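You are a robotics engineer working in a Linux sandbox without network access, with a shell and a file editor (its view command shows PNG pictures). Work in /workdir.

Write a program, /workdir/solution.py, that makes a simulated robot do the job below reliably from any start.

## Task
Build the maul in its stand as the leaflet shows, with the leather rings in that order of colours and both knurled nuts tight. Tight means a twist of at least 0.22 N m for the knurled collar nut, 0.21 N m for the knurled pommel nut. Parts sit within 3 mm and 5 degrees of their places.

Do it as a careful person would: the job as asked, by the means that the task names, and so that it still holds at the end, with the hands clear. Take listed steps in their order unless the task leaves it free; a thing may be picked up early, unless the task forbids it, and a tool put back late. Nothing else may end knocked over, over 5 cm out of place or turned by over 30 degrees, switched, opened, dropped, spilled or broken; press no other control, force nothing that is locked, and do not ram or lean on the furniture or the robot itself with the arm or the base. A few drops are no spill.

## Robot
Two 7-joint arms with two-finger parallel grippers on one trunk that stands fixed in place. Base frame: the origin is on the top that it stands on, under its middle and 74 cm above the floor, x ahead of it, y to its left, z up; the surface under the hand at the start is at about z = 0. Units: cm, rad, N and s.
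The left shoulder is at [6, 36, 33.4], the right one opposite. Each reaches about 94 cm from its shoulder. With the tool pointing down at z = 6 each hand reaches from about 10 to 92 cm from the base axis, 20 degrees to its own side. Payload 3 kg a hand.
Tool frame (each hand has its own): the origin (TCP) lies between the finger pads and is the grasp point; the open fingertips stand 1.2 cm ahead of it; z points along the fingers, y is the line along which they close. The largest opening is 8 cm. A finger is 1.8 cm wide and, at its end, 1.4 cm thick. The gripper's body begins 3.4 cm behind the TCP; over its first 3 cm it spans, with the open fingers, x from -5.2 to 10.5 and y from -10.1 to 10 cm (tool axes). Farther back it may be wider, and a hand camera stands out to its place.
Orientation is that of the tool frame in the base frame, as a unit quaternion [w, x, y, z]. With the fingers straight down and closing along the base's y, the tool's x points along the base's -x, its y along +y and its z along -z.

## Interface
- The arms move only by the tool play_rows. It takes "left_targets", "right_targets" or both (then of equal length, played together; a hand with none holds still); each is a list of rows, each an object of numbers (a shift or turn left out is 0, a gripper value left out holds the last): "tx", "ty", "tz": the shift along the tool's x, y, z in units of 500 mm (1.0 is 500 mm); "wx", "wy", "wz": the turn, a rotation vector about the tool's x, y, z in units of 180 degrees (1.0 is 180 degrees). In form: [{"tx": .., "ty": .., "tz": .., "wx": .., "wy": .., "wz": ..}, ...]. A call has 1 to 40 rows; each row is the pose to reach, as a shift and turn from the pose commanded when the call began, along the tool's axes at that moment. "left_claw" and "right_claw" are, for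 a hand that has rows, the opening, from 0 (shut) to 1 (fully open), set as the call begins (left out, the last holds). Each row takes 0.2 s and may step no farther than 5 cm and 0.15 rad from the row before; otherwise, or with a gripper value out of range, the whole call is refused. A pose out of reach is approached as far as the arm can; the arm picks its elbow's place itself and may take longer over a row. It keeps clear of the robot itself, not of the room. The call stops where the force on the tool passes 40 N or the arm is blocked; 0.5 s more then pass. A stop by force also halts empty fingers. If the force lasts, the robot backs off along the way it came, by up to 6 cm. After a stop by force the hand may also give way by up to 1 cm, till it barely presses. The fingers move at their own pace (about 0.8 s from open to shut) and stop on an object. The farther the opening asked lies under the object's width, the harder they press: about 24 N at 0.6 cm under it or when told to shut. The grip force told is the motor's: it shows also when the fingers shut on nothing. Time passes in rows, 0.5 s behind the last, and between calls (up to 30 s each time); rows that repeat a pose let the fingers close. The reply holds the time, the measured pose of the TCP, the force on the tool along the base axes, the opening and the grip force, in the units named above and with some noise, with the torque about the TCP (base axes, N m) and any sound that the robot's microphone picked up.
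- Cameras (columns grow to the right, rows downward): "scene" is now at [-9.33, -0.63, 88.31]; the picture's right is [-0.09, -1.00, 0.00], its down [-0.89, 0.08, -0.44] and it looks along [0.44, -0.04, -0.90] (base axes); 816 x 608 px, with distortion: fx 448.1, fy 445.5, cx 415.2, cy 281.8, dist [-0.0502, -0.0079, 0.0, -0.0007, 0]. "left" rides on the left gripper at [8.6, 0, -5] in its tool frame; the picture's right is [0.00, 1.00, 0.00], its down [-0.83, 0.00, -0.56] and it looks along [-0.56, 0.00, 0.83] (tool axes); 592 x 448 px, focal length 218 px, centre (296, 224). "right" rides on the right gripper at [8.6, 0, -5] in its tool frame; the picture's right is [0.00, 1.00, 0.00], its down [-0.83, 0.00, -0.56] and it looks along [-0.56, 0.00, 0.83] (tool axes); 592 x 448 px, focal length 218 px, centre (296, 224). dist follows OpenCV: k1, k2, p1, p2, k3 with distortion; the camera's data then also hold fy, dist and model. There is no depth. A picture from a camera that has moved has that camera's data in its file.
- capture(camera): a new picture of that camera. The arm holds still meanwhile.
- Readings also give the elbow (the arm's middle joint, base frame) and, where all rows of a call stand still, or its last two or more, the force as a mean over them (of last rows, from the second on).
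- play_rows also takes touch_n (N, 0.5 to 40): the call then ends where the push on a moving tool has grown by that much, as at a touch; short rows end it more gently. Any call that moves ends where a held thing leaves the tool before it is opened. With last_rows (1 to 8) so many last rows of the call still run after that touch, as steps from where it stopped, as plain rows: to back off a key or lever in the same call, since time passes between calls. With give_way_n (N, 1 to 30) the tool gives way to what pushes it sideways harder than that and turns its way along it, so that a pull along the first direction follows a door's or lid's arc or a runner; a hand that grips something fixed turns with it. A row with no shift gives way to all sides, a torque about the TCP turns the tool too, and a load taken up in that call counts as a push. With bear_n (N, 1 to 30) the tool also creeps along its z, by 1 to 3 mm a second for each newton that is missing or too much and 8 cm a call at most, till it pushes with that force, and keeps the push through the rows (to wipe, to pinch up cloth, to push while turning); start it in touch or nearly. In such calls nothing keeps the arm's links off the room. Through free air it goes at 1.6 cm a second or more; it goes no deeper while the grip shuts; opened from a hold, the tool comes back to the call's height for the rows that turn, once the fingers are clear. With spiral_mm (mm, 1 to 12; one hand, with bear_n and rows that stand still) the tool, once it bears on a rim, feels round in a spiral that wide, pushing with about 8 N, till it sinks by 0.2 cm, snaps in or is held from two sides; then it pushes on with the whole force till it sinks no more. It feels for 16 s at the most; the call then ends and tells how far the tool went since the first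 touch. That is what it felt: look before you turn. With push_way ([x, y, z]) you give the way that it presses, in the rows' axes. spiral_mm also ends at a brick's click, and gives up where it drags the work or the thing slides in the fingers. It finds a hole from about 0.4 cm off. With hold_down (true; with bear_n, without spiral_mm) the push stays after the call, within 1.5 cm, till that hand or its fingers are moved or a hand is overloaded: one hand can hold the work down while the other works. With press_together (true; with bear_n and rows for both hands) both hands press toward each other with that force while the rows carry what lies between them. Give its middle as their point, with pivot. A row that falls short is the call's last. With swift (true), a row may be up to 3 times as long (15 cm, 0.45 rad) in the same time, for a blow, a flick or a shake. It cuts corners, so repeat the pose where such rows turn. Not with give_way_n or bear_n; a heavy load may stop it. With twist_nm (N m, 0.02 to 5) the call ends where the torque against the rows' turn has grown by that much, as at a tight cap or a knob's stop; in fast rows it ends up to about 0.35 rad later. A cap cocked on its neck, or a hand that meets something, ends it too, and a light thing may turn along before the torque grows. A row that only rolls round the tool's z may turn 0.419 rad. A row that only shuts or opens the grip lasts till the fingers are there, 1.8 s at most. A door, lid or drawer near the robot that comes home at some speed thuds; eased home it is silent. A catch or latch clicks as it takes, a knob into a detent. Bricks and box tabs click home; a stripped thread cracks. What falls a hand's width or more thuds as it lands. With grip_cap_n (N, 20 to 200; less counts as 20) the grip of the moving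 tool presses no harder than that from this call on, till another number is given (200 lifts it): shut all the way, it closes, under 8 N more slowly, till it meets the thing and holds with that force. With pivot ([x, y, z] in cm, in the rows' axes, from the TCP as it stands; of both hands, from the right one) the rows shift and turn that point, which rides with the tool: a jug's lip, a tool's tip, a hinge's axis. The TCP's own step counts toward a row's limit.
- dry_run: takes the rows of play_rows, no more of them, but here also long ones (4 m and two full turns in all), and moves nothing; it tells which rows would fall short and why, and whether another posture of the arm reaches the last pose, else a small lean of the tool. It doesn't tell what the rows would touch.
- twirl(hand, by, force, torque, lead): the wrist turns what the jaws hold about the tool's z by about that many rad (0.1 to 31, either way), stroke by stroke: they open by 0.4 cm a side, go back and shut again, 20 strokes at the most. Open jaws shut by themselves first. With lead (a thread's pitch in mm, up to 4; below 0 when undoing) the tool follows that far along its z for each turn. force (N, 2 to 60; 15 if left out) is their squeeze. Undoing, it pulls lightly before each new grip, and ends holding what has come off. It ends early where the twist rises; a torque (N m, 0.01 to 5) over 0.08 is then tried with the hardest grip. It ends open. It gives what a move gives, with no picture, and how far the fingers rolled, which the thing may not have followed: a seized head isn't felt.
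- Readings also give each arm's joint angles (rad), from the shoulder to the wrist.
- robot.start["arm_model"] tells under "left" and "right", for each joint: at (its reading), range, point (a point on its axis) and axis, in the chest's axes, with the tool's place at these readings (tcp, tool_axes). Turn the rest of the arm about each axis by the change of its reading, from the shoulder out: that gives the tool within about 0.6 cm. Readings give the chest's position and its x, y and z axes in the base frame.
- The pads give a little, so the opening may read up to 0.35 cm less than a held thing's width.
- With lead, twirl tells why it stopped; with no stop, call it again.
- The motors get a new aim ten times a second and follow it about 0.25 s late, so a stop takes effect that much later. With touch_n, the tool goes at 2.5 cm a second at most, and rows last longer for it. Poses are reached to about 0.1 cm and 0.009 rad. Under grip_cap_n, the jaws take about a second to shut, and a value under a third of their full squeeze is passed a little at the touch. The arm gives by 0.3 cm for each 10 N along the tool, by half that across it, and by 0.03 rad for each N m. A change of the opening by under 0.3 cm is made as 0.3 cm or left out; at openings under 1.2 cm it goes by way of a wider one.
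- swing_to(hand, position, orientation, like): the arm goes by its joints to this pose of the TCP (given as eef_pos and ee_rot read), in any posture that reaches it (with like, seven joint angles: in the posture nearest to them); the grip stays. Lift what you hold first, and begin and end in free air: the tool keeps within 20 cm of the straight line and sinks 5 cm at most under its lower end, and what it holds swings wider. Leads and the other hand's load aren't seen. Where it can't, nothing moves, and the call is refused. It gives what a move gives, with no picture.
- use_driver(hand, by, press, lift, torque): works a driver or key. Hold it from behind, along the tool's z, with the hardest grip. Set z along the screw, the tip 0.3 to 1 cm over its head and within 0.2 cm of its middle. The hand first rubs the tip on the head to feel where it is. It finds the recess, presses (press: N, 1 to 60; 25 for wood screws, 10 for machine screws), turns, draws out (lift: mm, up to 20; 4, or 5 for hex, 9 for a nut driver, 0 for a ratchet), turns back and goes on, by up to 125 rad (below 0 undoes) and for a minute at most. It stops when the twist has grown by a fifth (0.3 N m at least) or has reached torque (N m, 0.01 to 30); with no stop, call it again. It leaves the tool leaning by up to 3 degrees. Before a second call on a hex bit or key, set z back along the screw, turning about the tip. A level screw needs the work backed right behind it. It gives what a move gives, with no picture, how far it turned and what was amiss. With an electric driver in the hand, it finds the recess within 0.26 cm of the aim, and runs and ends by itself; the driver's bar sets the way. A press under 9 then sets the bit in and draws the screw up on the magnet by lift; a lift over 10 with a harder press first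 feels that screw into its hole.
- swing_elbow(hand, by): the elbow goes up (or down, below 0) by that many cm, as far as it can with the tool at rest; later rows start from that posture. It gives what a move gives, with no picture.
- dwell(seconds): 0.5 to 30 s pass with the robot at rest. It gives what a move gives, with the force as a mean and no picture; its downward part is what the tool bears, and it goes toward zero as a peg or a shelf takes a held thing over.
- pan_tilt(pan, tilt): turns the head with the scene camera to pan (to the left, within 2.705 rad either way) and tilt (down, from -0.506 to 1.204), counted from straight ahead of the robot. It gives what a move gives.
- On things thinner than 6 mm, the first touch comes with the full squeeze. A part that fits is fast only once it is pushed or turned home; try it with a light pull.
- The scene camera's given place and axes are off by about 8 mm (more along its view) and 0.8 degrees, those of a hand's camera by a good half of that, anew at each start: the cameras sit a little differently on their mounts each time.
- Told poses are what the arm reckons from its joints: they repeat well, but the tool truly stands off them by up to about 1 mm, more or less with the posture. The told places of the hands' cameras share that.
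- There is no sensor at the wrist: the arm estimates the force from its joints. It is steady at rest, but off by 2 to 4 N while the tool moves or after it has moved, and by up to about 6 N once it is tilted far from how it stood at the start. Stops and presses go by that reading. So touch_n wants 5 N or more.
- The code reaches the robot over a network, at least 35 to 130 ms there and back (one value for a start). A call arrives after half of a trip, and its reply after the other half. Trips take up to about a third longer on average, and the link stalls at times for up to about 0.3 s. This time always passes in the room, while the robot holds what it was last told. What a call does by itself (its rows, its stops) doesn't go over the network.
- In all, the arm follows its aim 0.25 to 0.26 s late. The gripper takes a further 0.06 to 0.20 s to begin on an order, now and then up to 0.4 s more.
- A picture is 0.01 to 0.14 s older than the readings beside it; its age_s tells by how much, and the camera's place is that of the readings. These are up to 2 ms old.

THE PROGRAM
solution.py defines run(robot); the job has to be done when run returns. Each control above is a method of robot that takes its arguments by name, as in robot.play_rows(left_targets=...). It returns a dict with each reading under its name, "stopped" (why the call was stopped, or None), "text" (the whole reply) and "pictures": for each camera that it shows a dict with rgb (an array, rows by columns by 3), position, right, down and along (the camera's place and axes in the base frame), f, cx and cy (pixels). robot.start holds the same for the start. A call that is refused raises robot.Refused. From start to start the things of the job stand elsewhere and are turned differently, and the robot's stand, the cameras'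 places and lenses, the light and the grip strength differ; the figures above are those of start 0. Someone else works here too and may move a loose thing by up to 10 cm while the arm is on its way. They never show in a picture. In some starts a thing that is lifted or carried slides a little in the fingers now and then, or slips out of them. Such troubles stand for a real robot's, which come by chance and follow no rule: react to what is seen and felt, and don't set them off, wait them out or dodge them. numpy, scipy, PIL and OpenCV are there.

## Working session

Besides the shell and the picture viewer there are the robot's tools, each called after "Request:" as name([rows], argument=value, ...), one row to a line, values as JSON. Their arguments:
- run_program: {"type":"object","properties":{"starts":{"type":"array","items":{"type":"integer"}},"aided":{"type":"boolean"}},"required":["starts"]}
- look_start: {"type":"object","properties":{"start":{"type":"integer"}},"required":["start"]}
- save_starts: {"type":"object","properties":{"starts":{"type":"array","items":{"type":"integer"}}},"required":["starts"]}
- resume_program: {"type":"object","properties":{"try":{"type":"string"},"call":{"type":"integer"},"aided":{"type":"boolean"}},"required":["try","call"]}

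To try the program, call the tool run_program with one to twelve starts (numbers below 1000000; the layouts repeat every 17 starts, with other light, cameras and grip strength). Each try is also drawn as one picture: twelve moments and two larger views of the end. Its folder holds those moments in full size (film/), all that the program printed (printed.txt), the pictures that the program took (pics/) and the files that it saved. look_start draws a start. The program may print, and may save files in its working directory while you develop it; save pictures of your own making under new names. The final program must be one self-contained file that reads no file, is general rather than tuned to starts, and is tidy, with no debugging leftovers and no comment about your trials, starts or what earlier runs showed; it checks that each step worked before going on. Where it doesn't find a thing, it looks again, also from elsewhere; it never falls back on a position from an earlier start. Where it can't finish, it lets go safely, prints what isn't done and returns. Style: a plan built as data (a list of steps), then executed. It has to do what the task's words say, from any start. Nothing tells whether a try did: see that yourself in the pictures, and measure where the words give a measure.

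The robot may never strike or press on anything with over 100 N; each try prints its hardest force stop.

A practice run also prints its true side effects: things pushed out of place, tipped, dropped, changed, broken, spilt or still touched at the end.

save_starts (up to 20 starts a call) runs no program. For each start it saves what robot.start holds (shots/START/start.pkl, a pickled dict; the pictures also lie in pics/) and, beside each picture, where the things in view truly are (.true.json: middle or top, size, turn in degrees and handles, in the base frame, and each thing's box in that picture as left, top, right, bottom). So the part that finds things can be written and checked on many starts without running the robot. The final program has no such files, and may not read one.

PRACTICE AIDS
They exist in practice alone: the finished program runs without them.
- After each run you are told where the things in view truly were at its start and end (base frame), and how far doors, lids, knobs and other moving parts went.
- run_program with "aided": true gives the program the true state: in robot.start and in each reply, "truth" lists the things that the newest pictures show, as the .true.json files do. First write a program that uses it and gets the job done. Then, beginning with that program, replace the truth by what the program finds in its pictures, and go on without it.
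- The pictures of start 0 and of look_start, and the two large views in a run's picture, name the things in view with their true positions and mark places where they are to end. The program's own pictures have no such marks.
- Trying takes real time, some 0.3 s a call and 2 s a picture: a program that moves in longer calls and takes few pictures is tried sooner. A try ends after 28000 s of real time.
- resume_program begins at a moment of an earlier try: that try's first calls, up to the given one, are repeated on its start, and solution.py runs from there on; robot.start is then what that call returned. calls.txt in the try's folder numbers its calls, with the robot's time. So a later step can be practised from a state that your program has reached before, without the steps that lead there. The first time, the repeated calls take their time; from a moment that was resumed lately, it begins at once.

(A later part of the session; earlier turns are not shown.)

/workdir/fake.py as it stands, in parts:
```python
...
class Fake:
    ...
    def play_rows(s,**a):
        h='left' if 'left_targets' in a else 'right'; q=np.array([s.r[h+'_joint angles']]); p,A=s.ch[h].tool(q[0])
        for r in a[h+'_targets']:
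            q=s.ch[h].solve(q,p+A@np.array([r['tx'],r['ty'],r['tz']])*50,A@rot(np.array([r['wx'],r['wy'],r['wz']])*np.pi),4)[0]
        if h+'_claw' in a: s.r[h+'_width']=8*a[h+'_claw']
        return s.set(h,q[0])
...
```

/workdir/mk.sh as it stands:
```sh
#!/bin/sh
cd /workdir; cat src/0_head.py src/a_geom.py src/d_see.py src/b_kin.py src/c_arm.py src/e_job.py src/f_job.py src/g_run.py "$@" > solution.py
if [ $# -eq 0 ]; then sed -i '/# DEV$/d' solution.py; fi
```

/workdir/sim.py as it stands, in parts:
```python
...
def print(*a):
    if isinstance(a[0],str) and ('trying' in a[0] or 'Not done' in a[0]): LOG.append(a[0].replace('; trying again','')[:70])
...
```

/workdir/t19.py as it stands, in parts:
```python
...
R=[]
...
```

```bash
cd /workdir && awk '$4=="capture"{printf "%s:%s ", $1, $2}' runs/061_start321/calls.txt | cut -c1-1200; echo; cat devrun.py; cat res.sh
```

```text
8:12.4 12:19.3 14:24.3 16:31.6 18:33.9 20:36.2 25:47.2 27:50.1 29:52.8 31:58.8 33:60.7 39:72.2 46:88.8 51:97.5 62:120.7 67:129.4 72:137.5 75:139.9 80:146.4 84:150.9 86:152.6 91:159.0 102:180.8 105:182.9 110:189.8 115:195.2 120:203.5 130:221.6 133:223.7 139:233.4 144:242.4 147:245.2 152:252.5 159:264.2 164:276.0 174:296.7 177:298.7 182:305.2 187:310.8 192:317.5 203:339.6 266:510.1 387:683.5 394:692.9 397:694.9 402:701.3 406:705.7 411:713.8 415:718.8 418:720.7 423:727.6 427:732.1 432:740.3 443:762.8 446:764.8 451:771.3 456:776.9 461:785.1 467:791.6 470:793.6 475:800.1 480:805.9 485:814.0 496:838.6 499:840.6 504:847.1 509:853.2 514:861.5 518:866.8 521:868.9 526:875.4 530:879.9 535:888.0 545:909.5 548:911.5 553:917.9 558:922.8 563:931.0 569:937.8 572:939.7 577:946.1 582:951.0 587:959.0 591:964.5 594:966.4 599:973.2 603:977.4 608:983.5 613:989.6 616:991.4 621:998.1 626:1003.6 631:1010.1 636:1018.1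 639:1019.5 644:1025.8 646:1027.6 652:1034.6 661:1047.9 664:1049.7 669:1056.1 674:1061.2 679:1066.9 684:1070.6 689:1130.5 694:1199.8 699:1245.5 704:1270.6 



# ---- dev hooks
import time as _t
np.set_printoptions(precision=2,suppress=True,linewidth=200)
_LOG=open('log.txt','w'); _print=print
def print(*a):
    _print(*a,file=_LOG,flush=True)
    if isinstance(a[0],str) and any(k in a[0] for k in ('trying again','Not done','built','!!','not felt')): _print(f'#{_SPY.n}',*a)
class Spy:
    def __init__(s,robot): s.r=robot; s.start=robot.start; s.Refused=robot.Refused; s.n=0; s.truth=[]; s.odd=None
    def __getattr__(s,k):
        def f(**a):
            try: t=getattr(s.r,k)(**a)
            except s.r.Refused as e:
                print(f'#{s.n} REFUSED',k,{x:np.round(y,2).tolist() for x,y in a.items() if x in ('position','like','orientation')},str(e)[:200]); raise
            s.n+=1
            if k=='capture':
                s.truth=t.get('truth',[])
                odd=[(x['name'],x['centre'],x['tilt']) for x in s.truth if x.get('tilt',0)>15 and 'leaflet' not in x['name']]
                if odd and odd!=getattr(s,'odd',None): print(f'#{s.n} ODD',odd); s.odd=odd
            h=a.get('hand') or ('left' if 'left_targets' in a else 'right' if 'right_targets' in a else None)
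            extra=[l[:170] for l in t['text'].split('\n') if not l.startswith(('stops so far','left_','right_','clock','chest','head pan','left joints','right joints','taken')) and 'every row is in reach' not in l]
            if h and 'clock' in t and k!='dry_run' and extra:
                print(f"#{s.n} {t['clock']} {k[:5]} {h[0]}",t[h+'_eef_pos'],'F',t[h+'_force'],'w',t[h+'_width'],*extra)
            elif extra and k!='capture': print(f'#{s.n}',k,*extra)
            return t
        return f
def _true(part,near):
    T=[t for t in _SPY.truth if part.name in t['name'] and 'leaflet' not in t['name']]
    if not T: return ''
    t=min(T,key=lambda t:np.linalg.norm(np.array(t['centre'])-near)); return f"TRUE {t['centre']} yaw {t['yaw']} tilt {t['tilt']} z {t['foot_top_z']}"
def _wrap(name,show):
    f=globals()[name]
    def g(*a,**k):
        r=f(*a,**k); print(f'#{_SPY.n}',name,*show(r,*a)); return r
    globals()[name]=g
_wrap('calibrate',lambda r,v,*a:(len(v),r[0][:3],(r[0][3:]*1000).round(1),r[1],round(r[2],2)))
_cf=Bench.confirm
def _confirm(b,v,t,h):
    t=_cf(b,v,t,h); print(f'#{_SPY.n} sharpen',t.part.name,t.foot,round(float(np.degrees(t.yaw)),1),round(float(t.score),2),'fall',round(t.fall,2),_true(t.part,t.foot)); return t
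Bench.confirm=_confirm
_wrap('find_parts',lambda r,v,p,u,*a:([(t.part.name[:5],t.foot[:2].round(1).tolist(),round(float(t.score),2),round(float(t.yaw),2),round(t.fall,1)) for t in r if t.part in u],))
_wrap('find_held',lambda r,v,p,f,A,tcp,tool,st:(p.name,'foot',r[0],'intool',(r[0]-tcp)@tool,'lean',np.degrees(r[1][:,2]@tool)[:2].round(1),'yaw',round(np.degrees(bearing(r[1][:,0])),1),_true(p,r[0])))
_wrap('sits_at',lambda r,v,p,f,lf:(p.name,f[2],r,_true(p,f)))
_wrap('find_axis',lambda r,v,o,ax:(r-ax,))
_wrap('find_gap',lambda r,v,p,f:(p.name,r if r is None else round(r,2),_true(p,f)))
import pickle,base64
_KEYS=('scene_mount','stand','leaflet','loose','mistaken','wanted')
_PN={p.name:p for p in [st.part for st in PLAN if st.part]}
def _dump(job,done):
    b=job.bench
    d=dict(done=done,scene_mount=b.scene_mount,stand=b.stand,leaflet=(b.leaflet.edge,b.leaflet.yaw),loose=[(t.part.name,t.foot,t.score,t.yaw,t.fall) for t in b.loose],
      wanted=[p.name for p in b.wanted],posts={k:v for k,v in b.room.posts.items() if isinstance(k,str)},solids=b.room.solids,arms=[(a.mount,a.axis,a.parking) for a in b.arms],builders=[a.name for a in b.builders],top=b.stack_top,
      model={k:b.arms[0].readings[k] for k in ('arm_model','chest position','chest axes')},readings={k:v for k,v in b.arms[0].readings.items() if k.startswith(('left_','right_'))})
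    pickle.dump(d,open(f'state_{_SPY.n}.pkl','wb')); print(f'#{_SPY.n} STATE done',done)
_RESUME=None; _UPSET=[]
_FAST=lambda s:False
_co=Job.carry_out; _done=[0]
def _carry_out(job,step):
    if _RESUME and not job.bench.builders: job.bench.prepare()
    ok=_co(job,step); _done[0]+=1
    if ok: _dump(job,_done[0])
    return ok
Job.carry_out=_carry_out
_run=run
def run(robot):
    global _SPY
    _SPY=Spy(robot); t=_t.process_time()
    if _RESUME:
        d=pickle.loads(base64.b64decode(_RESUME[1])); _SPY.n=_RESUME[0]; _SPY.start={**d['model'],**d['readings'],**robot.start}
        def prep(b):
            b.scene_mount,b.stand,b.leaflet,b.wanted=d['scene_mount'],d['stand'],Leaflet(*d['leaflet']),[_PN[n] for n in d['wanted']]
            b.room.posts,b.room.solids=d['posts'],d['solids']; b.note([Sighting(_PN[n],*r) for n,*r in d['loose']])
            b.stack_top=d.get('top',0); b.builders=[a for a in b.arms if a.name in d['builders']]
            for a,v in zip(b.arms,d['arms']): a.mount,a.axis,a.parking=v
            b.upset=set(_UPSET); b.note([t for t in b.loose if t.part not in _UPSET])
        Bench.prepare=prep; _done[0]=d['done']; PLAN[:]=PLAN[d['done']:_RESUME[2]]
    if _FAST(robot.start):
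        PLAN[:]=[st if st.seat<10.5 else Step(st.action,st.part,st.seat+1.05) for st in PLAN if 'tighten' not in st.action and st.part not in (BUTT,POMMEL)]
    _run(_SPY)
    T=_SPY.capture(camera='scene').get('truth',[]); _print('cpu',round(_t.process_time()-t),'calls',_SPY.n)
#!/bin/sh
# res.sh RUN CALL [last step]: dev build that resumes from a saved state
cd /workdir; sh mk.sh devrun.py; echo "_RESUME=($2,'$(base64 -w0 runs/$1/state_$2.pkl)',${3:-None})" >> solution.py
```

```bash
cd /workdir && cat > solution.py <<'E'
def run(robot):
    print(robot.dwell(seconds=1)["text"][:300])
E
```

```text
(no output)
```

Request:
resume_program(try="061_start321", call=192)

```text
start 321: the program ran to its end; ended at 319 s after 1 calls; force stops 0; side effects: maul head was dropped, not set down; maul collar was dropped, not set down; maul washer was dropped, not set down; picture: runs/062_start321/film.png
truly, at the start (base frame, cm): maul core middle [51.3, 42.7, 10.2], turned 137.0 degrees; wide brass washer middle [33.6, 29.6, 0.4], turned 159.0 degrees; nylon head middle [41.0, 39.5, 3.0], turned -56.0 degrees; black leather ring middle [48.2, -28.4, 0.5], turned -9.0 degrees; cream leather ring middle [28.1, 13.2, 0.5], turned 6.0 degrees; brown leather ring middle [39.3, -1.1, 0.5], turned -1.0 degrees; brown leather ring middle [17.8, 5.7, 0.5], turned -98.0 degrees; red leather ring middle [31.1, -9.4, 0.5], turned -123.0 degrees; brown leather ring middle [45.3, 9.1, 0.5], turned -109.0 degrees; brown leather ring middle [42.0, -8.4, 0.5], turned -74.0 degrees; cream leather ring middle [39.2, -16.2, 0.5], turned 3.0 degrees; black leather ring middle [32.9, -18.4, 0.5], turned 121.0 degrees; butt plate middle [33.4, 19.4, 0.4], turned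 163.0 degrees; knurled collar nut middle [21.5, 22.0, 0.8], turned -149.0 degrees; knurled pommel nut middle [23.9, 38.6, 1.1], turned -78.0 degrees; maul leaflet middle [60.7, 10.4, 13.3], turned -89.0 degrees
truly, at the end (base frame, cm): maul core middle [36.0, 9.5, 11.4], turned 90.0 degrees; wide brass washer middle [35.9, 9.5, 2.6], turned -171.0 degrees; nylon head middle [36.0, 9.5, 6.0], turned 150.0 degrees; black leather ring middle [48.2, -28.4, 0.5], turned -9.0 degrees; cream leather ring middle [28.1, 13.2, 0.5], turned 6.0 degrees; brown leather ring middle [39.3, -1.1, 0.5], turned -1.0 degrees; brown leather ring middle [17.8, 5.7, 0.5], turned -98.0 degrees; red leather ring middle [31.1, -9.4, 0.5], turned -123.0 degrees; brown leather ring middle [45.3, 9.1, 0.5], turned -109.0 degrees; brown leather ring middle [42.0, -8.4, 0.5], turned -74.0 degrees; cream leather ring middle [39.2, -16.2, 0.5], turned 3.0 degrees; black leather ring middle [32.9, -18.4, 0.5], turned 121.0 degrees; butt plate middle [33.4, 19.4, 0.4], turned 163.0 degrees; knurled collar nut middle [36.0, 9.5, 10.8], turned -163.0 degrees; knurled pommel nut middle [23.9, 38.6, 1.1], turned -78.0 degrees; maul leaflet middle [60.7, 10.4, 13.3], turned -89.0 degrees
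clock: 319.1
left_eef_pos: [-18.03, 88.82, 41.98]
left_ee_rot: [0.001, 0.841, -0.541, -0.001]
left_force: [-0.7, 0.3, 2.7]
left_mean force: [-0.67, 0.24, 2.72]
left_moment: [-0.1, -0.04, 0.09]
left_width: 6.59
left_grip_force: 0.1
left_joint angles: [-1.857, 0.056, -0.145, 1.773, 0.007, 1.312, -0.00
```

Request:
resume_program(try="061_start321", call=120)

```text
start 321: the program ran to its end; ended at 205 s after 1 calls; force stops 0; side effects: none; picture: runs/063_start321/film.png
truly, at the start (base frame, cm): maul core middle [51.3, 42.7, 10.2], turned 137.0 degrees; wide brass washer middle [33.6, 29.6, 0.4], turned 159.0 degrees; nylon head middle [41.0, 39.5, 3.0], turned -56.0 degrees; black leather ring middle [48.2, -28.4, 0.5], turned -9.0 degrees; cream leather ring middle [28.1, 13.2, 0.5], turned 6.0 degrees; brown leather ring middle [39.3, -1.1, 0.5], turned -1.0 degrees; brown leather ring middle [17.8, 5.7, 0.5], turned -98.0 degrees; red leather ring middle [31.1, -9.4, 0.5], turned -123.0 degrees; brown leather ring middle [45.3, 9.1, 0.5], turned -109.0 degrees; brown leather ring middle [42.0, -8.4, 0.5], turned -74.0 degrees; cream leather ring middle [39.2, -16.2, 0.5], turned 3.0 degrees; black leather ring middle [32.9, -18.4, 0.5], turned 121.0 degrees; butt plate middle [33.4, 19.4, 0.4], turned 163.0 degrees; knurled collar nut middle [21.5, 22.0, 0.8], turned -149.0 degrees; knurled pommel nut middle [23.9, 38.6, 1.1], turned -78.0 degrees; maul leaflet middle [60.7, 10.4, 13.3], turned -89.0 degrees
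truly, at the end (base frame, cm): maul core middle [36.0, 9.5, 11.4], turned 89.0 degrees; wide brass washer middle [36.1, 9.5, 2.6], turned -171.0 degrees; nylon head middle [41.0, 39.5, 3.0], turned -56.0 degrees; black leather ring middle [48.2, -28.4, 0.5], turned -9.0 degrees; cream leather ring middle [28.1, 13.2, 0.5], turned 6.0 degrees; brown leather ring middle [39.3, -1.1, 0.5], turned -1.0 degrees; brown leather ring middle [17.8, 5.7, 0.5], turned -98.0 degrees; red leather ring middle [31.1, -9.4, 0.5], turned -123.0 degrees; brown leather ring middle [45.3, 9.1, 0.5], turned -109.0 degrees; brown leather ring middle [42.0, -8.4, 0.5], turned -74.0 degrees; cream leather ring middle [39.2, -16.2, 0.5], turned 3.0 degrees; black leather ring middle [32.9, -18.4, 0.5], turned 121.0 degrees; butt plate middle [33.4, 19.4, 0.4], turned 163.0 degrees; knurled collar nut middle [21.5, 22.0, 0.8], turned -149.0 degrees; knurled pommel nut middle [23.9, 38.6, 1.1], turned -78.0 degrees; maul leaflet middle [60.7, 10.4, 13.3], turned -89.0 degrees
clock: 205.1
left_eef_pos: [-18.01, 88.76, 41.99]
left_ee_rot: [0.002, 0.841, -0.541, 0.0]
left_force: [1.1, -0.7, 1.2]
left_mean force: [1.1, -0.69, 1.17]
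left_moment: [-0.04, 0.24, 0.01]
left_width: 3.55
left_grip_force: 0.1
left_joint angles: [-1.841, 0.056, -0.159, 1.773, 0.005, 1.316, -0.003]
l
```

```bash
cd /workdir && sed -n 110,121p runs/061_start321/calls.txt; grep -h "thud" runs/057_start*/log.txt | cut -c1-200 | head -12; for d in runs/057_start*; do echo -n "$(grep -c thud $d/log.txt) "; done
```

```text
110 189.8 s capture
111 191.9 s play_rows
112 193.9 s swing_to
113 195.1 s swing_to
114 195.2 s dry_run
115 195.2 s capture
116 196.6 s play_rows
117 200.8 s play_rows
118 202.0 s play_rows
119 203.4 s play_rows
120 203.5 s capture
121 207.5 s swing_to
#170 273.2 play_ l [35.98, 4.51, 19.26] F [1.9, 1.1, 2.0] w 6.16 heard: thud
#197 319.2 play_ r [36.01, 4.41, 19.29] F [1.4, 0.5, -0.4] w 6.6 heard: thud
#473 786.5 swing l [28.12, 0.71, 19.02] F [-1.4, -2.0, 0.0] w 0.0 heard: thud stopped (left hand): the held thing left the tool; the commanded pose is now the measured one
#111 192.1 play_ r [19.0, 2.68, 14.84] F [0.1, -0.2, -0.4] w 2.2 heard: thud stopped in row 7 (right hand): the held thing left the tool; the commanded pose is now the measured one
#142 239.0 play_ r [36.03, 9.44, 19.4] F [0.9, -0.3, 0.8] w 6.18 heard: thud
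#162 272.9 play_ l [35.39, 44.31, 18.68] F [-1.2, 1.5, -1.5] w 1.97 heard: thud stopped in row 7 (left hand): the held thing left the tool; the commanded pose is now the measured one
#163 276.0 swing l [31.33, 63.75, 14.74] F [-0.1, 0.0, -1.4] w 0.0 heard: thud
#155 266.7 play_ l [36.1, 9.4, 19.24] F [-0.4, -1.3, -0.3] w 6.24 heard: thud stops so far: 1, the hardest at 40 N
#183 314.9 play_ r [35.98, 9.46, 19.3] F [-0.4, -1.3, -0.3] w 6.6 heard: thud stops so far: 1, the hardest at 40 N
#114 195.3 play_ r [35.94, 4.55, 19.37] F [0.0, -0.3, 1.9] w 6.2 heard: thud
#143 230.0 play_ r [30.9, 9.55, 19.18] F [-2.5, 2.6, 3.3] w 6.22 heard: thud
#218 318.9 play_ l [35.88, 44.53, 19.3] F [-1.8, 0.8, -0.5] w 6.6 heard: thud
0 3 0 0 4 0 0 2 0 1 1 2 
```

Request:
resume_program(try="061_start321", call=164)

```text
start 321: the program ran to its end; ended at 278 s after 1 calls; force stops 0; side effects: none; picture: runs/064_start321/film.png
truly, at the start (base frame, cm): maul core middle [51.3, 42.7, 10.2], turned 137.0 degrees; wide brass washer middle [33.6, 29.6, 0.4], turned 159.0 degrees; nylon head middle [41.0, 39.5, 3.0], turned -56.0 degrees; black leather ring middle [48.2, -28.4, 0.5], turned -9.0 degrees; cream leather ring middle [28.1, 13.2, 0.5], turned 6.0 degrees; brown leather ring middle [39.3, -1.1, 0.5], turned -1.0 degrees; brown leather ring middle [17.8, 5.7, 0.5], turned -98.0 degrees; red leather ring middle [31.1, -9.4, 0.5], turned -123.0 degrees; brown leather ring middle [45.3, 9.1, 0.5], turned -109.0 degrees; brown leather ring middle [42.0, -8.4, 0.5], turned -74.0 degrees; cream leather ring middle [39.2, -16.2, 0.5], turned 3.0 degrees; black leather ring middle [32.9, -18.4, 0.5], turned 121.0 degrees; butt plate middle [33.4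, 19.4, 0.4], turned 163.0 degrees; knurled collar nut middle [21.5, 22.0, 0.8], turned -149.0 degrees; knurled pommel nut middle [23.9, 38.6, 1.1], turned -78.0 degrees; maul leaflet middle [60.7, 10.4, 13.3], turned -89.0 degrees
truly, at the end (base frame, cm): maul core middle [36.0, 9.5, 11.4], turned 89.0 degrees; nylon head middle [36.0, 9.5, 6.0], turned 147.0 degrees; black leather ring middle [48.2, -28.4, 0.5], turned -9.0 degrees; cream leather ring middle [28.1, 13.2, 0.5], turned 6.0 degrees; brown leather ring middle [39.3, -1.1, 0.5], turned -1.0 degrees; brown leather ring middle [17.8, 5.7, 0.5], turned -98.0 degrees; red leather ring middle [31.1, -9.4, 0.5], turned -123.0 degrees; brown leather ring middle [45.3, 9.1, 0.5], turned -109.0 degrees; brown leather ring middle [42.0, -8.4, 0.5], turned -74.0 degrees; cream leather ring middle [39.2, -16.2, 0.5], turned 3.0 degrees; black leather ring middle [32.9, -18.4, 0.5], turned 121.0 degrees; butt plate middle [33.4, 19.4, 0.4], turned 163.0 degrees; knurled collar nut middle [21.5, 22.0, 0.8], turned -149.0 degrees; knurled pommel nut middle [23.9, 38.6, 1.1], turned -78.0 degrees; maul leaflet middle [60.7, 10.4, 13.3], turned -89.0 degrees
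clock: 277.6
left_eef_pos: [35.99, 9.61, 26.46]
left_ee_rot: [-0.001, 0.707, 0.708, -0.001]
left_force: [-0.1, 1.8, -0.4]
left_mean force: [-0.15, 1.74, -0.44]
left_moment: [-0.25, 0.0, 0.01]
left_width: 6.59
left_grip_force: 0.1
left_joint angles: [0.714, -0.358, 0.007, 2.635, 0.007, 0.866, -0.853]
```

```bash
cd /workdir && sed -n 182,193p runs/061_start321/calls.txt | tr '\n' ';'; cat > solution.py <<'E'
def run(robot):
    s=robot.start
    print(s["right_eef_pos"], s["right_width"], s["right_force"])
    t=robot.play_rows(right_targets=[{},{}], right_claw=5.16/8)
    print([l for l in t["text"].split("\n") if not l.startswith(("left_","right_j","chest"))])
    t=robot.dwell(seconds=2)
    print([l for l in t["text"].split("\n") if not l.startswith(("left_","right_","chest"))])
E
```

```text
182 305.2 s capture;183 307.3 s play_rows;184 308.7 s swing_to;185 310.6 s swing_to;186 310.7 s dry_run;187 310.8 s capture;188 312.7 s play_rows;189 315.1 s play_rows;190 316.3 s play_rows;191 317.4 s play_rows;192 317.5 s capture;193 320.4 s swing_to;
```

Request:
resume_program(try="061_start321", call=189)

```text
start 321: the program ran to its end; ended at 319 s after 2 calls; force stops 0; side effects: none; picture: runs/065_start321/film.png
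truly, at the start (base frame, cm): maul core middle [51.3, 42.7, 10.2], turned 137.0 degrees; wide brass washer middle [33.6, 29.6, 0.4], turned 159.0 degrees; nylon head middle [41.0, 39.5, 3.0], turned -56.0 degrees; black leather ring middle [48.2, -28.4, 0.5], turned -9.0 degrees; cream leather ring middle [28.1, 13.2, 0.5], turned 6.0 degrees; brown leather ring middle [39.3, -1.1, 0.5], turned -1.0 degrees; brown leather ring middle [17.8, 5.7, 0.5], turned -98.0 degrees; red leather ring middle [31.1, -9.4, 0.5], turned -123.0 degrees; brown leather ring middle [45.3, 9.1, 0.5], turned -109.0 degrees; brown leather ring middle [42.0, -8.4, 0.5], turned -74.0 degrees; cream leather ring middle [39.2, -16.2, 0.5], turned 3.0 degrees; black leather ring middle [32.9, -18.4, 0.5], turned 121.0 degrees; butt plate middle [33.4, 19.4, 0.4], turned 163.0 degrees; knurled collar nut middle [21.5, 22.0, 0.8], turned -149.0 degrees; knurled pommel nut middle [23.9, 38.6, 1.1], turned -78.0 degrees; maul leaflet middle [60.7, 10.4, 13.3], turned -89.0 degrees
truly, at the end (base frame, cm): maul core middle [36.0, 9.5, 11.4], turned 89.0 degrees; nylon head middle [36.0, 9.5, 6.0], turned 147.0 degrees; black leather ring middle [48.2, -28.4, 0.5], turned -9.0 degrees; cream leather ring middle [28.1, 13.2, 0.5], turned 6.0 degrees; brown leather ring middle [39.3, -1.1, 0.5], turned -1.0 degrees; brown leather ring middle [17.8, 5.7, 0.5], turned -98.0 degrees; red leather ring middle [31.1, -9.4, 0.5], turned -123.0 degrees; brown leather ring middle [45.3, 9.1, 0.5], turned -109.0 degrees; brown leather ring middle [42.0, -8.4, 0.5], turned -74.0 degrees; cream leather ring middle [39.2, -16.2, 0.5], turned 3.0 degrees; black leather ring middle [32.9, -18.4, 0.5],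 turned 121.0 degrees; butt plate middle [33.4, 19.4, 0.4], turned 163.0 degrees; knurled collar nut middle [36.0, 9.5, 10.8], turned -160.0 degrees; knurled pommel nut middle [23.9, 38.6, 1.1], turned -78.0 degrees; maul leaflet middle [60.7, 10.4, 13.3], turned -89.0 degrees
[36.01, 9.47, 19.29] 3.74 [1.8, 2.4, 0.6]
['clock: 316.8', 'right_eef_pos: [36.01, 9.47, 19.29]', 'right_ee_rot: [-0.001, 0.794, -0.607, 0.0]', 'right_force: [2.0, 2.5, 1.8]', 'right_mean force: [1.87, 2.4, 1.6]', 'right_moment: [-0.24, 0.22, 0.14]', 'right_width: 5.15', 'right_grip_force: 0.1', 'right_elbow: [13.21, -24.2, 63.01]', "right joints allow a turn about the tool's z of: [2.967, -2.793]", 'head pan, tilt: [0.206, 1.1]']
['clock: 319.4', 'head pan, tilt: [0.206, 1.1]']
```

```bash
cd /workdir && cat > solution.py <<'E'
def run(robot):
    print([l for l in robot.start["text"].split("\n") if not l.startswith(("left_","right_j","chest"))])
E
```

```text
(no output)
```

Request:
resume_program(try="061_start321", call=190)

```text
start 321: the program ran to its end; ended at 317 s after 0 calls; force stops 0; side effects: none; picture: runs/066_start321/film.png
truly, at the start (base frame, cm): maul core middle [51.3, 42.7, 10.2], turned 137.0 degrees; wide brass washer middle [33.6, 29.6, 0.4], turned 159.0 degrees; nylon head middle [41.0, 39.5, 3.0], turned -56.0 degrees; black leather ring middle [48.2, -28.4, 0.5], turned -9.0 degrees; cream leather ring middle [28.1, 13.2, 0.5], turned 6.0 degrees; brown leather ring middle [39.3, -1.1, 0.5], turned -1.0 degrees; brown leather ring middle [17.8, 5.7, 0.5], turned -98.0 degrees; red leather ring middle [31.1, -9.4, 0.5], turned -123.0 degrees; brown leather ring middle [45.3, 9.1, 0.5], turned -109.0 degrees; brown leather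 ring middle [42.0, -8.4, 0.5], turned -74.0 degrees; cream leather ring middle [39.2, -16.2, 0.5], turned 3.0 degrees; black leather ring middle [32.9, -18.4, 0.5], turned 121.0 degrees; butt plate middle [33.4, 19.4, 0.4], turned 163.0 degrees; knurled collar nut middle [21.5, 22.0, 0.8], turned -149.0 degrees; knurled pommel nut middle [23.9, 38.6, 1.1], turned -78.0 degrees; maul leaflet middle [60.7, 10.4, 13.3], turned -89.0 degrees
truly, at the end (base frame, cm): maul core middle [36.0, 9.5, 11.4], turned 89.0 degrees; nylon head middle [36.0, 9.5, 6.0], turned 147.0 degrees; black leather ring middle [48.2, -28.4, 0.5], turned -9.0 degrees; cream leather ring middle [28.1, 13.2, 0.5], turned 6.0 degrees; brown leather ring middle [39.3, -1.1, 0.5], turned -1.0 degrees; brown leather ring middle [17.8, 5.7, 0.5], turned -98.0 degrees; red leather ring middle [31.1, -9.4, 0.5], turned -123.0 degrees; brown leather ring middle [45.3, 9.1, 0.5], turned -109.0 degrees; brown leather ring middle [42.0, -8.4, 0.5], turned -74.0 degrees; cream leather ring middle [39.2, -16.2, 0.5], turned 3.0 degrees; black leather ring middle [32.9, -18.4, 0.5], turned 121.0 degrees; butt plate middle [33.4, 19.4, 0.4], turned 163.0 degrees; knurled collar nut middle [36.0, 9.5, 10.8], turned -160.0 degrees; knurled pommel nut middle [23.9, 38.6, 1.1], turned -78.0 degrees; maul leaflet middle [60.7, 10.4, 13.3], turned -89.0 degrees
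['clock: 316.8', 'right_eef_pos: [36.02, 9.44, 19.26]', 'right_ee_rot: [-0.001, 0.794, -0.607, 0.001]', 'right_force: [1.0, 1.7, 1.2]', 'right_mean force: [1.23, 1.86, 1.13]', 'right_moment: [-0.1, 0.14, 0.1]', 'right_width: 5.15', 'right_grip_force: 0.1', 'right_elbow: [13.2, -24.2, 63.01]', "right joints allow a turn about the tool's z of: [2.967, -2.793]", 'head pan, tilt: [0.206, 1.1]']
```

```bash
cd /workdir && cat > solution.py <<'E'
UPBY=2.0
def run(robot):
    def say(t): print(t["right_eef_pos"],[l for l in t["text"].split("\n") if not l.startswith(("left_","right","chest","head","clock"))])
    say(robot.play_rows(right_targets=[{"tz":-UPBY/100},{"tz":-UPBY/50},{"tz":-UPBY/50}]))
    say(robot.play_rows(right_targets=[{},{}], right_claw=5.16/8))
    say(robot.play_rows(right_targets=[{"tz":-k/50} for k in (1,3,5,6,6)]))
E
```

```text
(no output)
```

Request:
resume_program(try="061_start321", call=189)

```text
start 321: the program ran to its end; ended at 320 s after 3 calls; force stops 0; side effects: none; picture: runs/067_start321/film.png
truly, at the start (base frame, cm): maul core middle [51.3, 42.7, 10.2], turned 137.0 degrees; wide brass washer middle [33.6, 29.6, 0.4], turned 159.0 degrees; nylon head middle [41.0, 39.5, 3.0], turned -56.0 degrees; black leather ring middle [48.2, -28.4, 0.5], turned -9.0 degrees; cream leather ring middle [28.1, 13.2, 0.5], turned 6.0 degrees; brown leather ring middle [39.3, -1.1, 0.5], turned -1.0 degrees; brown leather ring middle [17.8, 5.7, 0.5], turned -98.0 degrees; red leather ring middle [31.1, -9.4, 0.5], turned -123.0 degrees; brown leather ring middle [45.3, 9.1, 0.5], turned -109.0 degrees; brown leather ring middle [42.0, -8.4, 0.5], turned -74.0 degrees; cream leather ring middle [39.2, -16.2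, 0.5], turned 3.0 degrees; black leather ring middle [32.9, -18.4, 0.5], turned 121.0 degrees; butt plate middle [33.4, 19.4, 0.4], turned 163.0 degrees; knurled collar nut middle [21.5, 22.0, 0.8], turned -149.0 degrees; knurled pommel nut middle [23.9, 38.6, 1.1], turned -78.0 degrees; maul leaflet middle [60.7, 10.4, 13.3], turned -89.0 degrees
truly, at the end (base frame, cm): maul core middle [36.0, 9.5, 11.4], turned 89.0 degrees; nylon head middle [36.0, 9.5, 6.0], turned 147.0 degrees; black leather ring middle [48.2, -28.4, 0.5], turned -9.0 degrees; cream leather ring middle [28.1, 13.2, 0.5], turned 6.0 degrees; brown leather ring middle [39.3, -1.1, 0.5], turned -1.0 degrees; brown leather ring middle [17.8, 5.7, 0.5], turned -98.0 degrees; red leather ring middle [31.1, -9.4, 0.5], turned -123.0 degrees; brown leather ring middle [45.3, 9.1, 0.5], turned -109.0 degrees; brown leather ring middle [42.0, -8.4, 0.5], turned -74.0 degrees; cream leather ring middle [39.2, -16.2, 0.5], turned 3.0 degrees; black leather ring middle [32.9, -18.4, 0.5], turned 121.0 degrees; butt plate middle [33.4, 19.4, 0.4], turned 163.0 degrees; knurled collar nut middle [36.0, 9.5, 10.8], turned -160.0 degrees; knurled pommel nut middle [23.9, 38.6, 1.1], turned -78.0 degrees; maul leaflet middle [60.7, 10.4, 13.3], turned -89.0 degrees
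[35.99, 9.45, 21.32] []
[35.99, 9.46, 21.31] ['heard: thud']
[36.04, 9.41, 27.29] []
```

```bash
cd /workdir && cat > solution.py <<'E'
def run(robot):
    print([l for l in robot.start["text"].split("\n") if not l.startswith(("left_","right_j","chest"))])
E
```

```text
(no output)
```

Request:
resume_program(try="061_start321", call=191)

```text
start 321: the program ran to its end; ended at 318 s after 0 calls; force stops 0; side effects: none; picture: runs/068_start321/film.png
truly, at the start (base frame, cm): maul core middle [51.3, 42.7, 10.2], turned 137.0 degrees; wide brass washer middle [33.6, 29.6, 0.4], turned 159.0 degrees; nylon head middle [41.0, 39.5, 3.0], turned -56.0 degrees; black leather ring middle [48.2, -28.4, 0.5], turned -9.0 degrees; cream leather ring middle [28.1, 13.2, 0.5], turned 6.0 degrees; brown leather ring middle [39.3, -1.1, 0.5], turned -1.0 degrees; brown leather ring middle [17.8, 5.7, 0.5], turned -98.0 degrees; red leather ring middle [31.1, -9.4, 0.5], turned -123.0 degrees; brown leather ring middle [45.3, 9.1, 0.5], turned -109.0 degrees; brown leather ring middle [42.0, -8.4, 0.5], turned -74.0 degrees; cream leather ring middle [39.2, -16.2, 0.5], turned 3.0 degrees; black leather ring middle [32.9, -18.4, 0.5], turned 121.0 degrees; butt plate middle [33.4, 19.4, 0.4], turned 163.0 degrees; knurled collar nut middle [21.5, 22.0, 0.8], turned -149.0 degrees; knurled pommel nut middle [23.9, 38.6, 1.1], turned -78.0 degrees; maul leaflet middle [60.7, 10.4, 13.3], turned -89.0 degrees
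truly, at the end (base frame, cm): maul core middle [36.0, 9.5, 11.4], turned 89.0 degrees; nylon head middle [36.0, 9.5, 6.0], turned 147.0 degrees; black leather ring middle [48.2, -28.4, 0.5], turned -9.0 degrees; cream leather ring middle [28.1, 13.2, 0.5], turned 6.0 degrees; brown leather ring middle [39.3, -1.1, 0.5], turned -1.0 degrees; brown leather ring middle [17.8, 5.7, 0.5], turned -98.0 degrees; red leather ring middle [31.1, -9.4, 0.5], turned -123.0 degrees; brown leather ring middle [45.3, 9.1, 0.5], turned -109.0 degrees; brown leather ring middle [42.0, -8.4, 0.5], turned -74.0 degrees; cream leather ring middle [39.2, -16.2, 0.5], turned 3.0 degrees; black leather ring middle [32.9, -18.4, 0.5], turned 121.0 degrees; butt plate middle [33.4, 19.4, 0.4], turned 163.0 degrees; knurled collar nut middle [36.0, 9.5, 10.8], turned -160.0 degrees; knurled pommel nut middle [23.9, 38.6, 1.1], turned -78.0 degrees; maul leaflet middle [60.7, 10.4, 13.3], turned -89.0 degrees
['clock: 318.0', 'right_eef_pos: [36.05, 9.46, 23.83]', 'right_ee_rot: [-0.001, 0.794, -0.607, 0.0]', 'right_force: [0.4, 0.5, -1.2]', 'right_moment: [0.0, 0.15, -0.08]', 'right_width: 5.15', 'right_grip_force: 0.0', 'right_elbow: [12.11, -26.2, 64.01]', "right joints allow a turn about the tool's z of: [2.967, -2.793]", 'head pan, tilt: [0.206, 1.1]']
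```

```bash
cd /workdir && cat > solution.py <<'E'
UPBY=2.9
def run(robot):
    def say(t): print(t["right_eef_pos"],[l for l in t["text"].split("\n") if not l.startswith(("left_","right","chest","head","clock"))])
    say(robot.play_rows(right_targets=[{"tz":-UPBY/100},{"tz":-UPBY/50},{"tz":-UPBY/50}]))
    say(robot.play_rows(right_targets=[{},{}], right_claw=5.16/8))
    say(robot.play_rows(right_targets=[{"tz":-k/50} for k in (1,3,5,6,6)]))
E
```

```text
(no output)
```

Request:
resume_program(try="061_start321", call=189)

```text
start 321: the program ran to its end; ended at 320 s after 3 calls; force stops 0; side effects: maul head was dropped, not set down; maul washer was dropped, not set down; maul collar was dropped, not set down; picture: runs/069_start321/film.png
truly, at the start (base frame, cm): maul core middle [51.3, 42.7, 10.2], turned 137.0 degrees; wide brass washer middle [33.6, 29.6, 0.4], turned 159.0 degrees; nylon head middle [41.0, 39.5, 3.0], turned -56.0 degrees; black leather ring middle [48.2, -28.4, 0.5], turned -9.0 degrees; cream leather ring middle [28.1, 13.2, 0.5], turned 6.0 degrees; brown leather ring middle [39.3, -1.1, 0.5], turned -1.0 degrees; brown leather ring middle [17.8, 5.7, 0.5], turned -98.0 degrees; red leather ring middle [31.1, -9.4, 0.5], turned -123.0 degrees; brown leather ring middle [45.3, 9.1, 0.5], turned -109.0 degrees; brown leather ring middle [42.0, -8.4, 0.5], turned -74.0 degrees; cream leather ring middle [39.2, -16.2, 0.5], turned 3.0 degrees; black leather ring middle [32.9, -18.4, 0.5], turned 121.0 degrees; butt plate middle [33.4, 19.4, 0.4], turned 163.0 degrees; knurled collar nut middle [21.5, 22.0, 0.8], turned -149.0 degrees; knurled pommel nut middle [23.9, 38.6, 1.1], turned -78.0 degrees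; maul leaflet middle [60.7, 10.4, 13.3], turned -89.0 degrees
truly, at the end (base frame, cm): maul core middle [36.0, 9.5, 11.4], turned 89.0 degrees; nylon head middle [36.0, 9.5, 6.0], turned 147.0 degrees; black leather ring middle [48.2, -28.4, 0.5], turned -9.0 degrees; cream leather ring middle [28.1, 13.2, 0.5], turned 6.0 degrees; brown leather ring middle [39.3, -1.1, 0.5], turned -1.0 degrees; brown leather ring middle [17.8, 5.7, 0.5], turned -98.0 degrees; red leather ring middle [31.1, -9.4, 0.5], turned -123.0 degrees; brown leather ring middle [45.3, 9.1, 0.5], turned -109.0 degrees; brown leather ring middle [42.0, -8.4, 0.5], turned -74.0 degrees; cream leather ring middle [39.2, -16.2, 0.5], turned 3.0 degrees; black leather ring middle [32.9, -18.4, 0.5], turned 121.0 degrees; butt plate middle [33.4, 19.4, 0.4], turned 163.0 degrees; knurled collar nut middle [36.0, 9.5, 10.8], turned -160.0 degrees; knurled pommel nut middle [23.9, 38.6, 1.1], turned -78.0 degrees; maul leaflet middle [60.7, 10.4, 13.3], turned -89.0 degrees
[36.02, 9.51, 22.23] []
[36.02, 9.51, 22.23] ['heard: thud']
[36.01, 9.46, 28.19] []
```

```bash
cd /workdir
cat > x2.py <<'E'
import numpy as np
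from scipy.spatial.transform import Rotation as R
np.set_printoptions(precision=2,suppress=True,linewidth=200)
H='right'; NAME='washer'; AHEAD=0.85; OVER=1.25; TILT=0.87; BOTTOM=6.3; OPEN=6.2
rot=lambda v:R.from_rotvec(v).as_matrix()
def run(robot):
    s=robot.start
    aim=[np.array(s[H+'_eef_pos']),R.from_quat(np.roll(s[H+'_ee_rot'],-1)).as_matrix()]
    def say(tag,t): print(tag,t[H+'_eef_pos'],'F',t[H+'_force'],'M',t[H+'_moment'],'w',t[H+'_width'],[l[:100] for l in t["text"].split("\n") if not l.startswith(("left","right","chest","head","clock"))])
    def go(tag,poses,**k):
        rows=[dict(zip(("tx","ty","tz","wx","wy","wz"),map(float,[*((p-aim[0])@aim[1]/50),*(R.from_matrix(aim[1].T@a).as_rotvec()/np.pi)]))) for p,a in poses]
        t=robot.play_rows(**{H+'_targets':rows},**k); say(tag,t)
        aim[:]=poses[-1] if not t['stopped'] else (np.array(t[H+'_eef_pos']),poses[-1][1])
    def look():
        t=robot.capture(camera=H)
        print('   ',[(x['name'][:12],x['centre'],x.get('tilt')) for x in t.get('truth',[]) if NAME in x['name'] or x['name']=='maul core'])
    say('start',s); look()
    A=aim[1]; c=aim[0]+AHEAD*A[:,2]
    def pose(th,z=None):
        a=A@rot([0,-th,0]); p=c.copy()
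        if z is not None: p[2]=z
        return p-AHEAD*a[:,2],a
    if (pose(0.5)[1][:,0])[2]>0: A_sign=-1
    else: A_sign=1
    P=lambda th,z=None:pose(A_sign*th,z)
    for a,b in ((0,0.45),(0.45,TILT),(TILT,OVER),(OVER,TILT)):
        go('tilt %.2f'%b,[P(th) for th in np.linspace(a,b,6)[1:]]+[P(b)]); look()
    go('down',[P(TILT,z) for z in np.linspace(c[2],11.5,12)[1:]],touch_n=5); look()
    go('down',[P(TILT,z) for z in np.linspace(11.5,BOTTOM,16)[1:]],touch_n=5); look()
    go('open',[tuple(aim)]*2,**{H+'_claw':OPEN/8}); look()
E
cp x2.py solution.py
```

```text
(no output)
```

Request:
resume_program(try="061_start321", call=117, aided=true)

```text
start 321: the program crashed; ended at 210 s after 12 calls; force stops 0; side effects: maul washer is still touched; picture: runs/070_start321/film.png
truly, at the start (base frame, cm): maul core middle [51.3, 42.7, 10.2], turned 137.0 degrees; wide brass washer middle [33.6, 29.6, 0.4], turned 159.0 degrees; nylon head middle [41.0, 39.5, 3.0], turned -56.0 degrees; black leather ring middle [48.2, -28.4, 0.5], turned -9.0 degrees; cream leather ring middle [28.1, 13.2, 0.5], turned 6.0 degrees; brown leather ring middle [39.3, -1.1, 0.5], turned -1.0 degrees; brown leather ring middle [17.8, 5.7, 0.5], turned -98.0 degrees; red leather ring middle [31.1, -9.4, 0.5], turned -123.0 degrees; brown leather ring middle [45.3, 9.1, 0.5], turned -109.0 degrees; brown leather ring middle [42.0, -8.4, 0.5], turned -74.0 degrees; cream leather ring middle [39.2, -16.2, 0.5], turned 3.0 degrees; black leather ring middle [32.9, -18.4, 0.5], turned 121.0 degrees; butt plate middle [33.4, 19.4, 0.4], turned 163.0 degrees; knurled collar nut middle [21.5, 22.0, 0.8], turned -149.0 degrees; knurled pommel nut middle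 [23.9, 38.6, 1.1], turned -78.0 degrees; maul leaflet middle [60.7, 10.4, 13.3], turned -89.0 degrees
truly, at the end (base frame, cm): maul core middle [36.0, 9.5, 11.4], turned 91.0 degrees; wide brass washer middle [36.1, 9.6, 16.7], turned -165.0 degrees; nylon head middle [41.0, 39.5, 3.0], turned -56.0 degrees; black leather ring middle [48.2, -28.4, 0.5], turned -9.0 degrees; cream leather ring middle [28.1, 13.2, 0.5], turned 6.0 degrees; brown leather ring middle [39.3, -1.1, 0.5], turned -1.0 degrees; brown leather ring middle [17.8, 5.7, 0.5], turned -98.0 degrees; red leather ring middle [31.1, -9.4, 0.5], turned -123.0 degrees; brown leather ring middle [45.3, 9.1, 0.5], turned -109.0 degrees; brown leather ring middle [42.0, -8.4, 0.5], turned -74.0 degrees; cream leather ring middle [39.2, -16.2, 0.5], turned 3.0 degrees; black leather ring middle [32.9, -18.4, 0.5], turned 121.0 degrees; butt plate middle [33.4, 19.4, 0.4], turned 163.0 degrees; knurled collar nut middle [21.5, 22.0, 0.8], turned -149.0 degrees; knurled pommel nut middle [23.9, 38.6, 1.1], turned -78.0 degrees; maul leaflet middle [60.7, 10.4, 13.3], turned -89.0 degrees
start [36.09, 9.38, 19.18] F [1.4, 2.6, 1.6] M [-0.24, 0.16, 0.08] w 4.7 []
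    [('maul core', [36.0, 9.5, 11.4], 0), ('wide brass w', [36.1, 9.5, 18.3], 0)]
tilt 0.45 [36.09, 9.04, 19.09] F [1.2, 1.1, -0.5] M [-0.13, 0.28, 0.03] w 4.7 []
    [('maul core', [36.0, 9.5, 11.4], 0), ('wide brass w', [36.0, 9.6, 18.3], 26)]
tilt 0.87 [36.05, 8.76, 18.85] F [2.2, 3.1, -2.9] M [-0.14, 0.25, 0.12] w 4.63 []
    [('maul core', [36.0, 9.5, 11.4], 0), ('wide brass w', [36.0, 9.5, 18.3], 31)]
tilt 1.25 [36.09, 8.55, 18.6] F [-0.2, 3.0, -1.3] M [-0.14, 0.18, 0.1] w 4.61 []
    [('maul core', [36.0, 9.5, 11.4], 0), ('wide brass w', [36.0, 9.5, 18.3], 31)]
tilt 0.87 [36.07, 8.78, 18.86] F [3.0, 0.8, -3.5] M [0.15, 0.24, 0.21] w 4.61 []
    [('maul core', [36.0, 9.5, 11.4], 0), ('wide brass w', [36.0, 9.5, 18.2], 10)]
down [36.1, 8.81, 17.46] F [0.9, 4.0, -1.6] M [-0.25, 0.16, 0.14] w 4.61 ['stopped in row 4 (right hand): the force on the tool changed by as much as was asked; the commanded ']
    [('maul core', [36.0, 9.5, 11.4], 0), ('wide brass w', [36.1, 9.6, 16.8], 10)]
Traceback (most recent call last):
  File "solution.py", line 29, in run
    go('down',[P(TILT,z) for z in np.linspace(11.5,BOTTOM,16)[1:]],touch_n=5); look()
    ~~^^^^^^^^^^^^^^^^^^^^^^^^^^^^^^^^^^^^^^^^^^^^^^^^^^^^^^^^^^^^^^^^^^^^^^^
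  File "solution.py", line 12, in go
    t=robot.play_rows(**{H+'_targets':rows},**k); say(tag,t)
Refused: row 1 steps farther than a row can; nothing moved
```

```bash
cd /workdir && python3 - <<'E'
s=open('x2.py').read()
s=s.replace("OVER=1.25","OVER=1.41").replace("((0,0.45),(0.45,TILT),(TILT,OVER),(OVER,TILT))","((0,OVER),(OVER,TILT))").replace("np.linspace(a,b,6)","np.linspace(a,b,14)")
s=s.replace("np.linspace(c[2],11.5,12)[1:]],touch_n=5)","np.linspace(c[2],11.5,8)[1:]])").replace("np.linspace(11.5,BOTTOM,16)[1:]],touch_n=5)","np.linspace(11.5,BOTTOM,16)[1:]],touch_n=9)")
open('x2.py','w').write(s)
E
cp x2.py solution.py
```

```text
(no output)
```

Request:
resume_program(try="061_start321", call=117, aided=true)

```text
start 321: the program ran to its end; ended at 215 s after 11 calls; force stops 0; side effects: none; picture: runs/071_start321/film.png
truly, at the start (base frame, cm): maul core middle [51.3, 42.7, 10.2], turned 137.0 degrees; wide brass washer middle [33.6, 29.6, 0.4], turned 159.0 degrees; nylon head middle [41.0, 39.5, 3.0], turned -56.0 degrees; black leather ring middle [48.2, -28.4, 0.5], turned -9.0 degrees; cream leather ring middle [28.1, 13.2, 0.5], turned 6.0 degrees; brown leather ring middle [39.3, -1.1, 0.5], turned -1.0 degrees; brown leather ring middle [17.8, 5.7, 0.5], turned -98.0 degrees; red leather ring middle [31.1, -9.4, 0.5], turned -123.0 degrees; brown leather ring middle [45.3, 9.1, 0.5], turned -109.0 degrees; brown leather ring middle [42.0, -8.4, 0.5], turned -74.0 degrees; cream leather ring middle [39.2, -16.2, 0.5], turned 3.0 degrees; black leather ring middle [32.9, -18.4, 0.5], turned 121.0 degrees; butt plate middle [33.4, 19.4, 0.4], turned 163.0 degrees; knurled collar nut middle [21.5, 22.0,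 0.8], turned -149.0 degrees; knurled pommel nut middle [23.9, 38.6, 1.1], turned -78.0 degrees; maul leaflet middle [60.7, 10.4, 13.3], turned -89.0 degrees
truly, at the end (base frame, cm): maul core middle [36.0, 9.5, 11.4], turned 90.0 degrees; wide brass washer middle [36.1, 9.6, 2.6], turned -165.0 degrees; nylon head middle [41.0, 39.5, 3.0], turned -56.0 degrees; black leather ring middle [48.2, -28.4, 0.5], turned -9.0 degrees; cream leather ring middle [28.1, 13.2, 0.5], turned 6.0 degrees; brown leather ring middle [17.8, 5.7, 0.5], turned -98.0 degrees; red leather ring middle [31.1, -9.4, 0.5], turned -123.0 degrees; brown leather ring middle [45.3, 9.1, 0.5], turned -109.0 degrees; brown leather ring middle [42.0, -8.4, 0.5], turned -74.0 degrees; cream leather ring middle [39.2, -16.2, 0.5], turned 3.0 degrees; black leather ring middle [32.9, -18.4, 0.5], turned 121.0 degrees; butt plate middle [33.4, 19.4, 0.4], turned 163.0 degrees; knurled collar nut middle [21.5, 22.0, 0.8], turned -149.0 degrees; knurled pommel nut middle [23.9, 38.6, 1.1], turned -78.0 degrees; maul leaflet middle [60.7, 10.4, 13.3], turned -89.0 degrees
start [36.09, 9.38, 19.18] F [1.4, 2.6, 1.6] M [-0.24, 0.16, 0.08] w 4.7 []
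    [('maul core', [36.0, 9.5, 11.4], 0), ('wide brass w', [36.1, 9.5, 18.3], 0)]
tilt 1.41 [36.1, 8.58, 18.48] F [1.3, 2.1, -3.3] M [0.25, 0.21, 0.28] w 4.61 []
    [('maul core', [36.0, 9.6, 11.4], 0), ('wide brass w', [36.0, 9.7, 18.1], 31)]
tilt 0.87 [36.07, 8.79, 18.88] F [-0.6, -0.1, -2.5] M [0.12, -0.07, 0.0] w 4.61 []
    [('maul core', [36.0, 9.5, 11.4], 0), ('wide brass w', [36.0, 9.6, 18.1], 0)]
down [36.1, 8.75, 12.0] F [-1.0, 2.9, 1.5] M [-0.29, 0.01, 0.03] w 4.61 []
    [('maul core', [36.0, 9.5, 11.4], 0), ('wide brass w', [36.0, 9.5, 11.2], 0)]
down [36.15, 8.79, 6.84] F [0.6, 0.1, 0.2] M [-0.18, 0.1, 0.18] w 4.61 []
    [('maul core', [36.0, 9.5, 11.4], 0), ('wide brass w', [36.1, 9.5, 6.0], 1)]
open [36.15, 8.79, 6.84] F [0.8, 0.0, 1.0] M [-0.11, 0.1, 0.19] w 6.21 []
    [('maul core', [36.0, 9.5, 11.4], 0), ('wide brass w', [36.1, 9.6, 2.6], 0)]
```

```bash
cd /workdir
sed -e "s/^H='right'.*/H='left'; NAME='head'; AHEAD=0.2; OVER=1.0; TILT=0.92; BOTTOM=7.6; OPEN=6.6/" -e "s/np.linspace(c\[2\],11.5,8)/np.linspace(c[2],16,5)/" -e "s/np.linspace(11.5,BOTTOM,16)/np.linspace(16,BOTTOM,22)/" x2.py > solution.py
```

```text
(no output)
```

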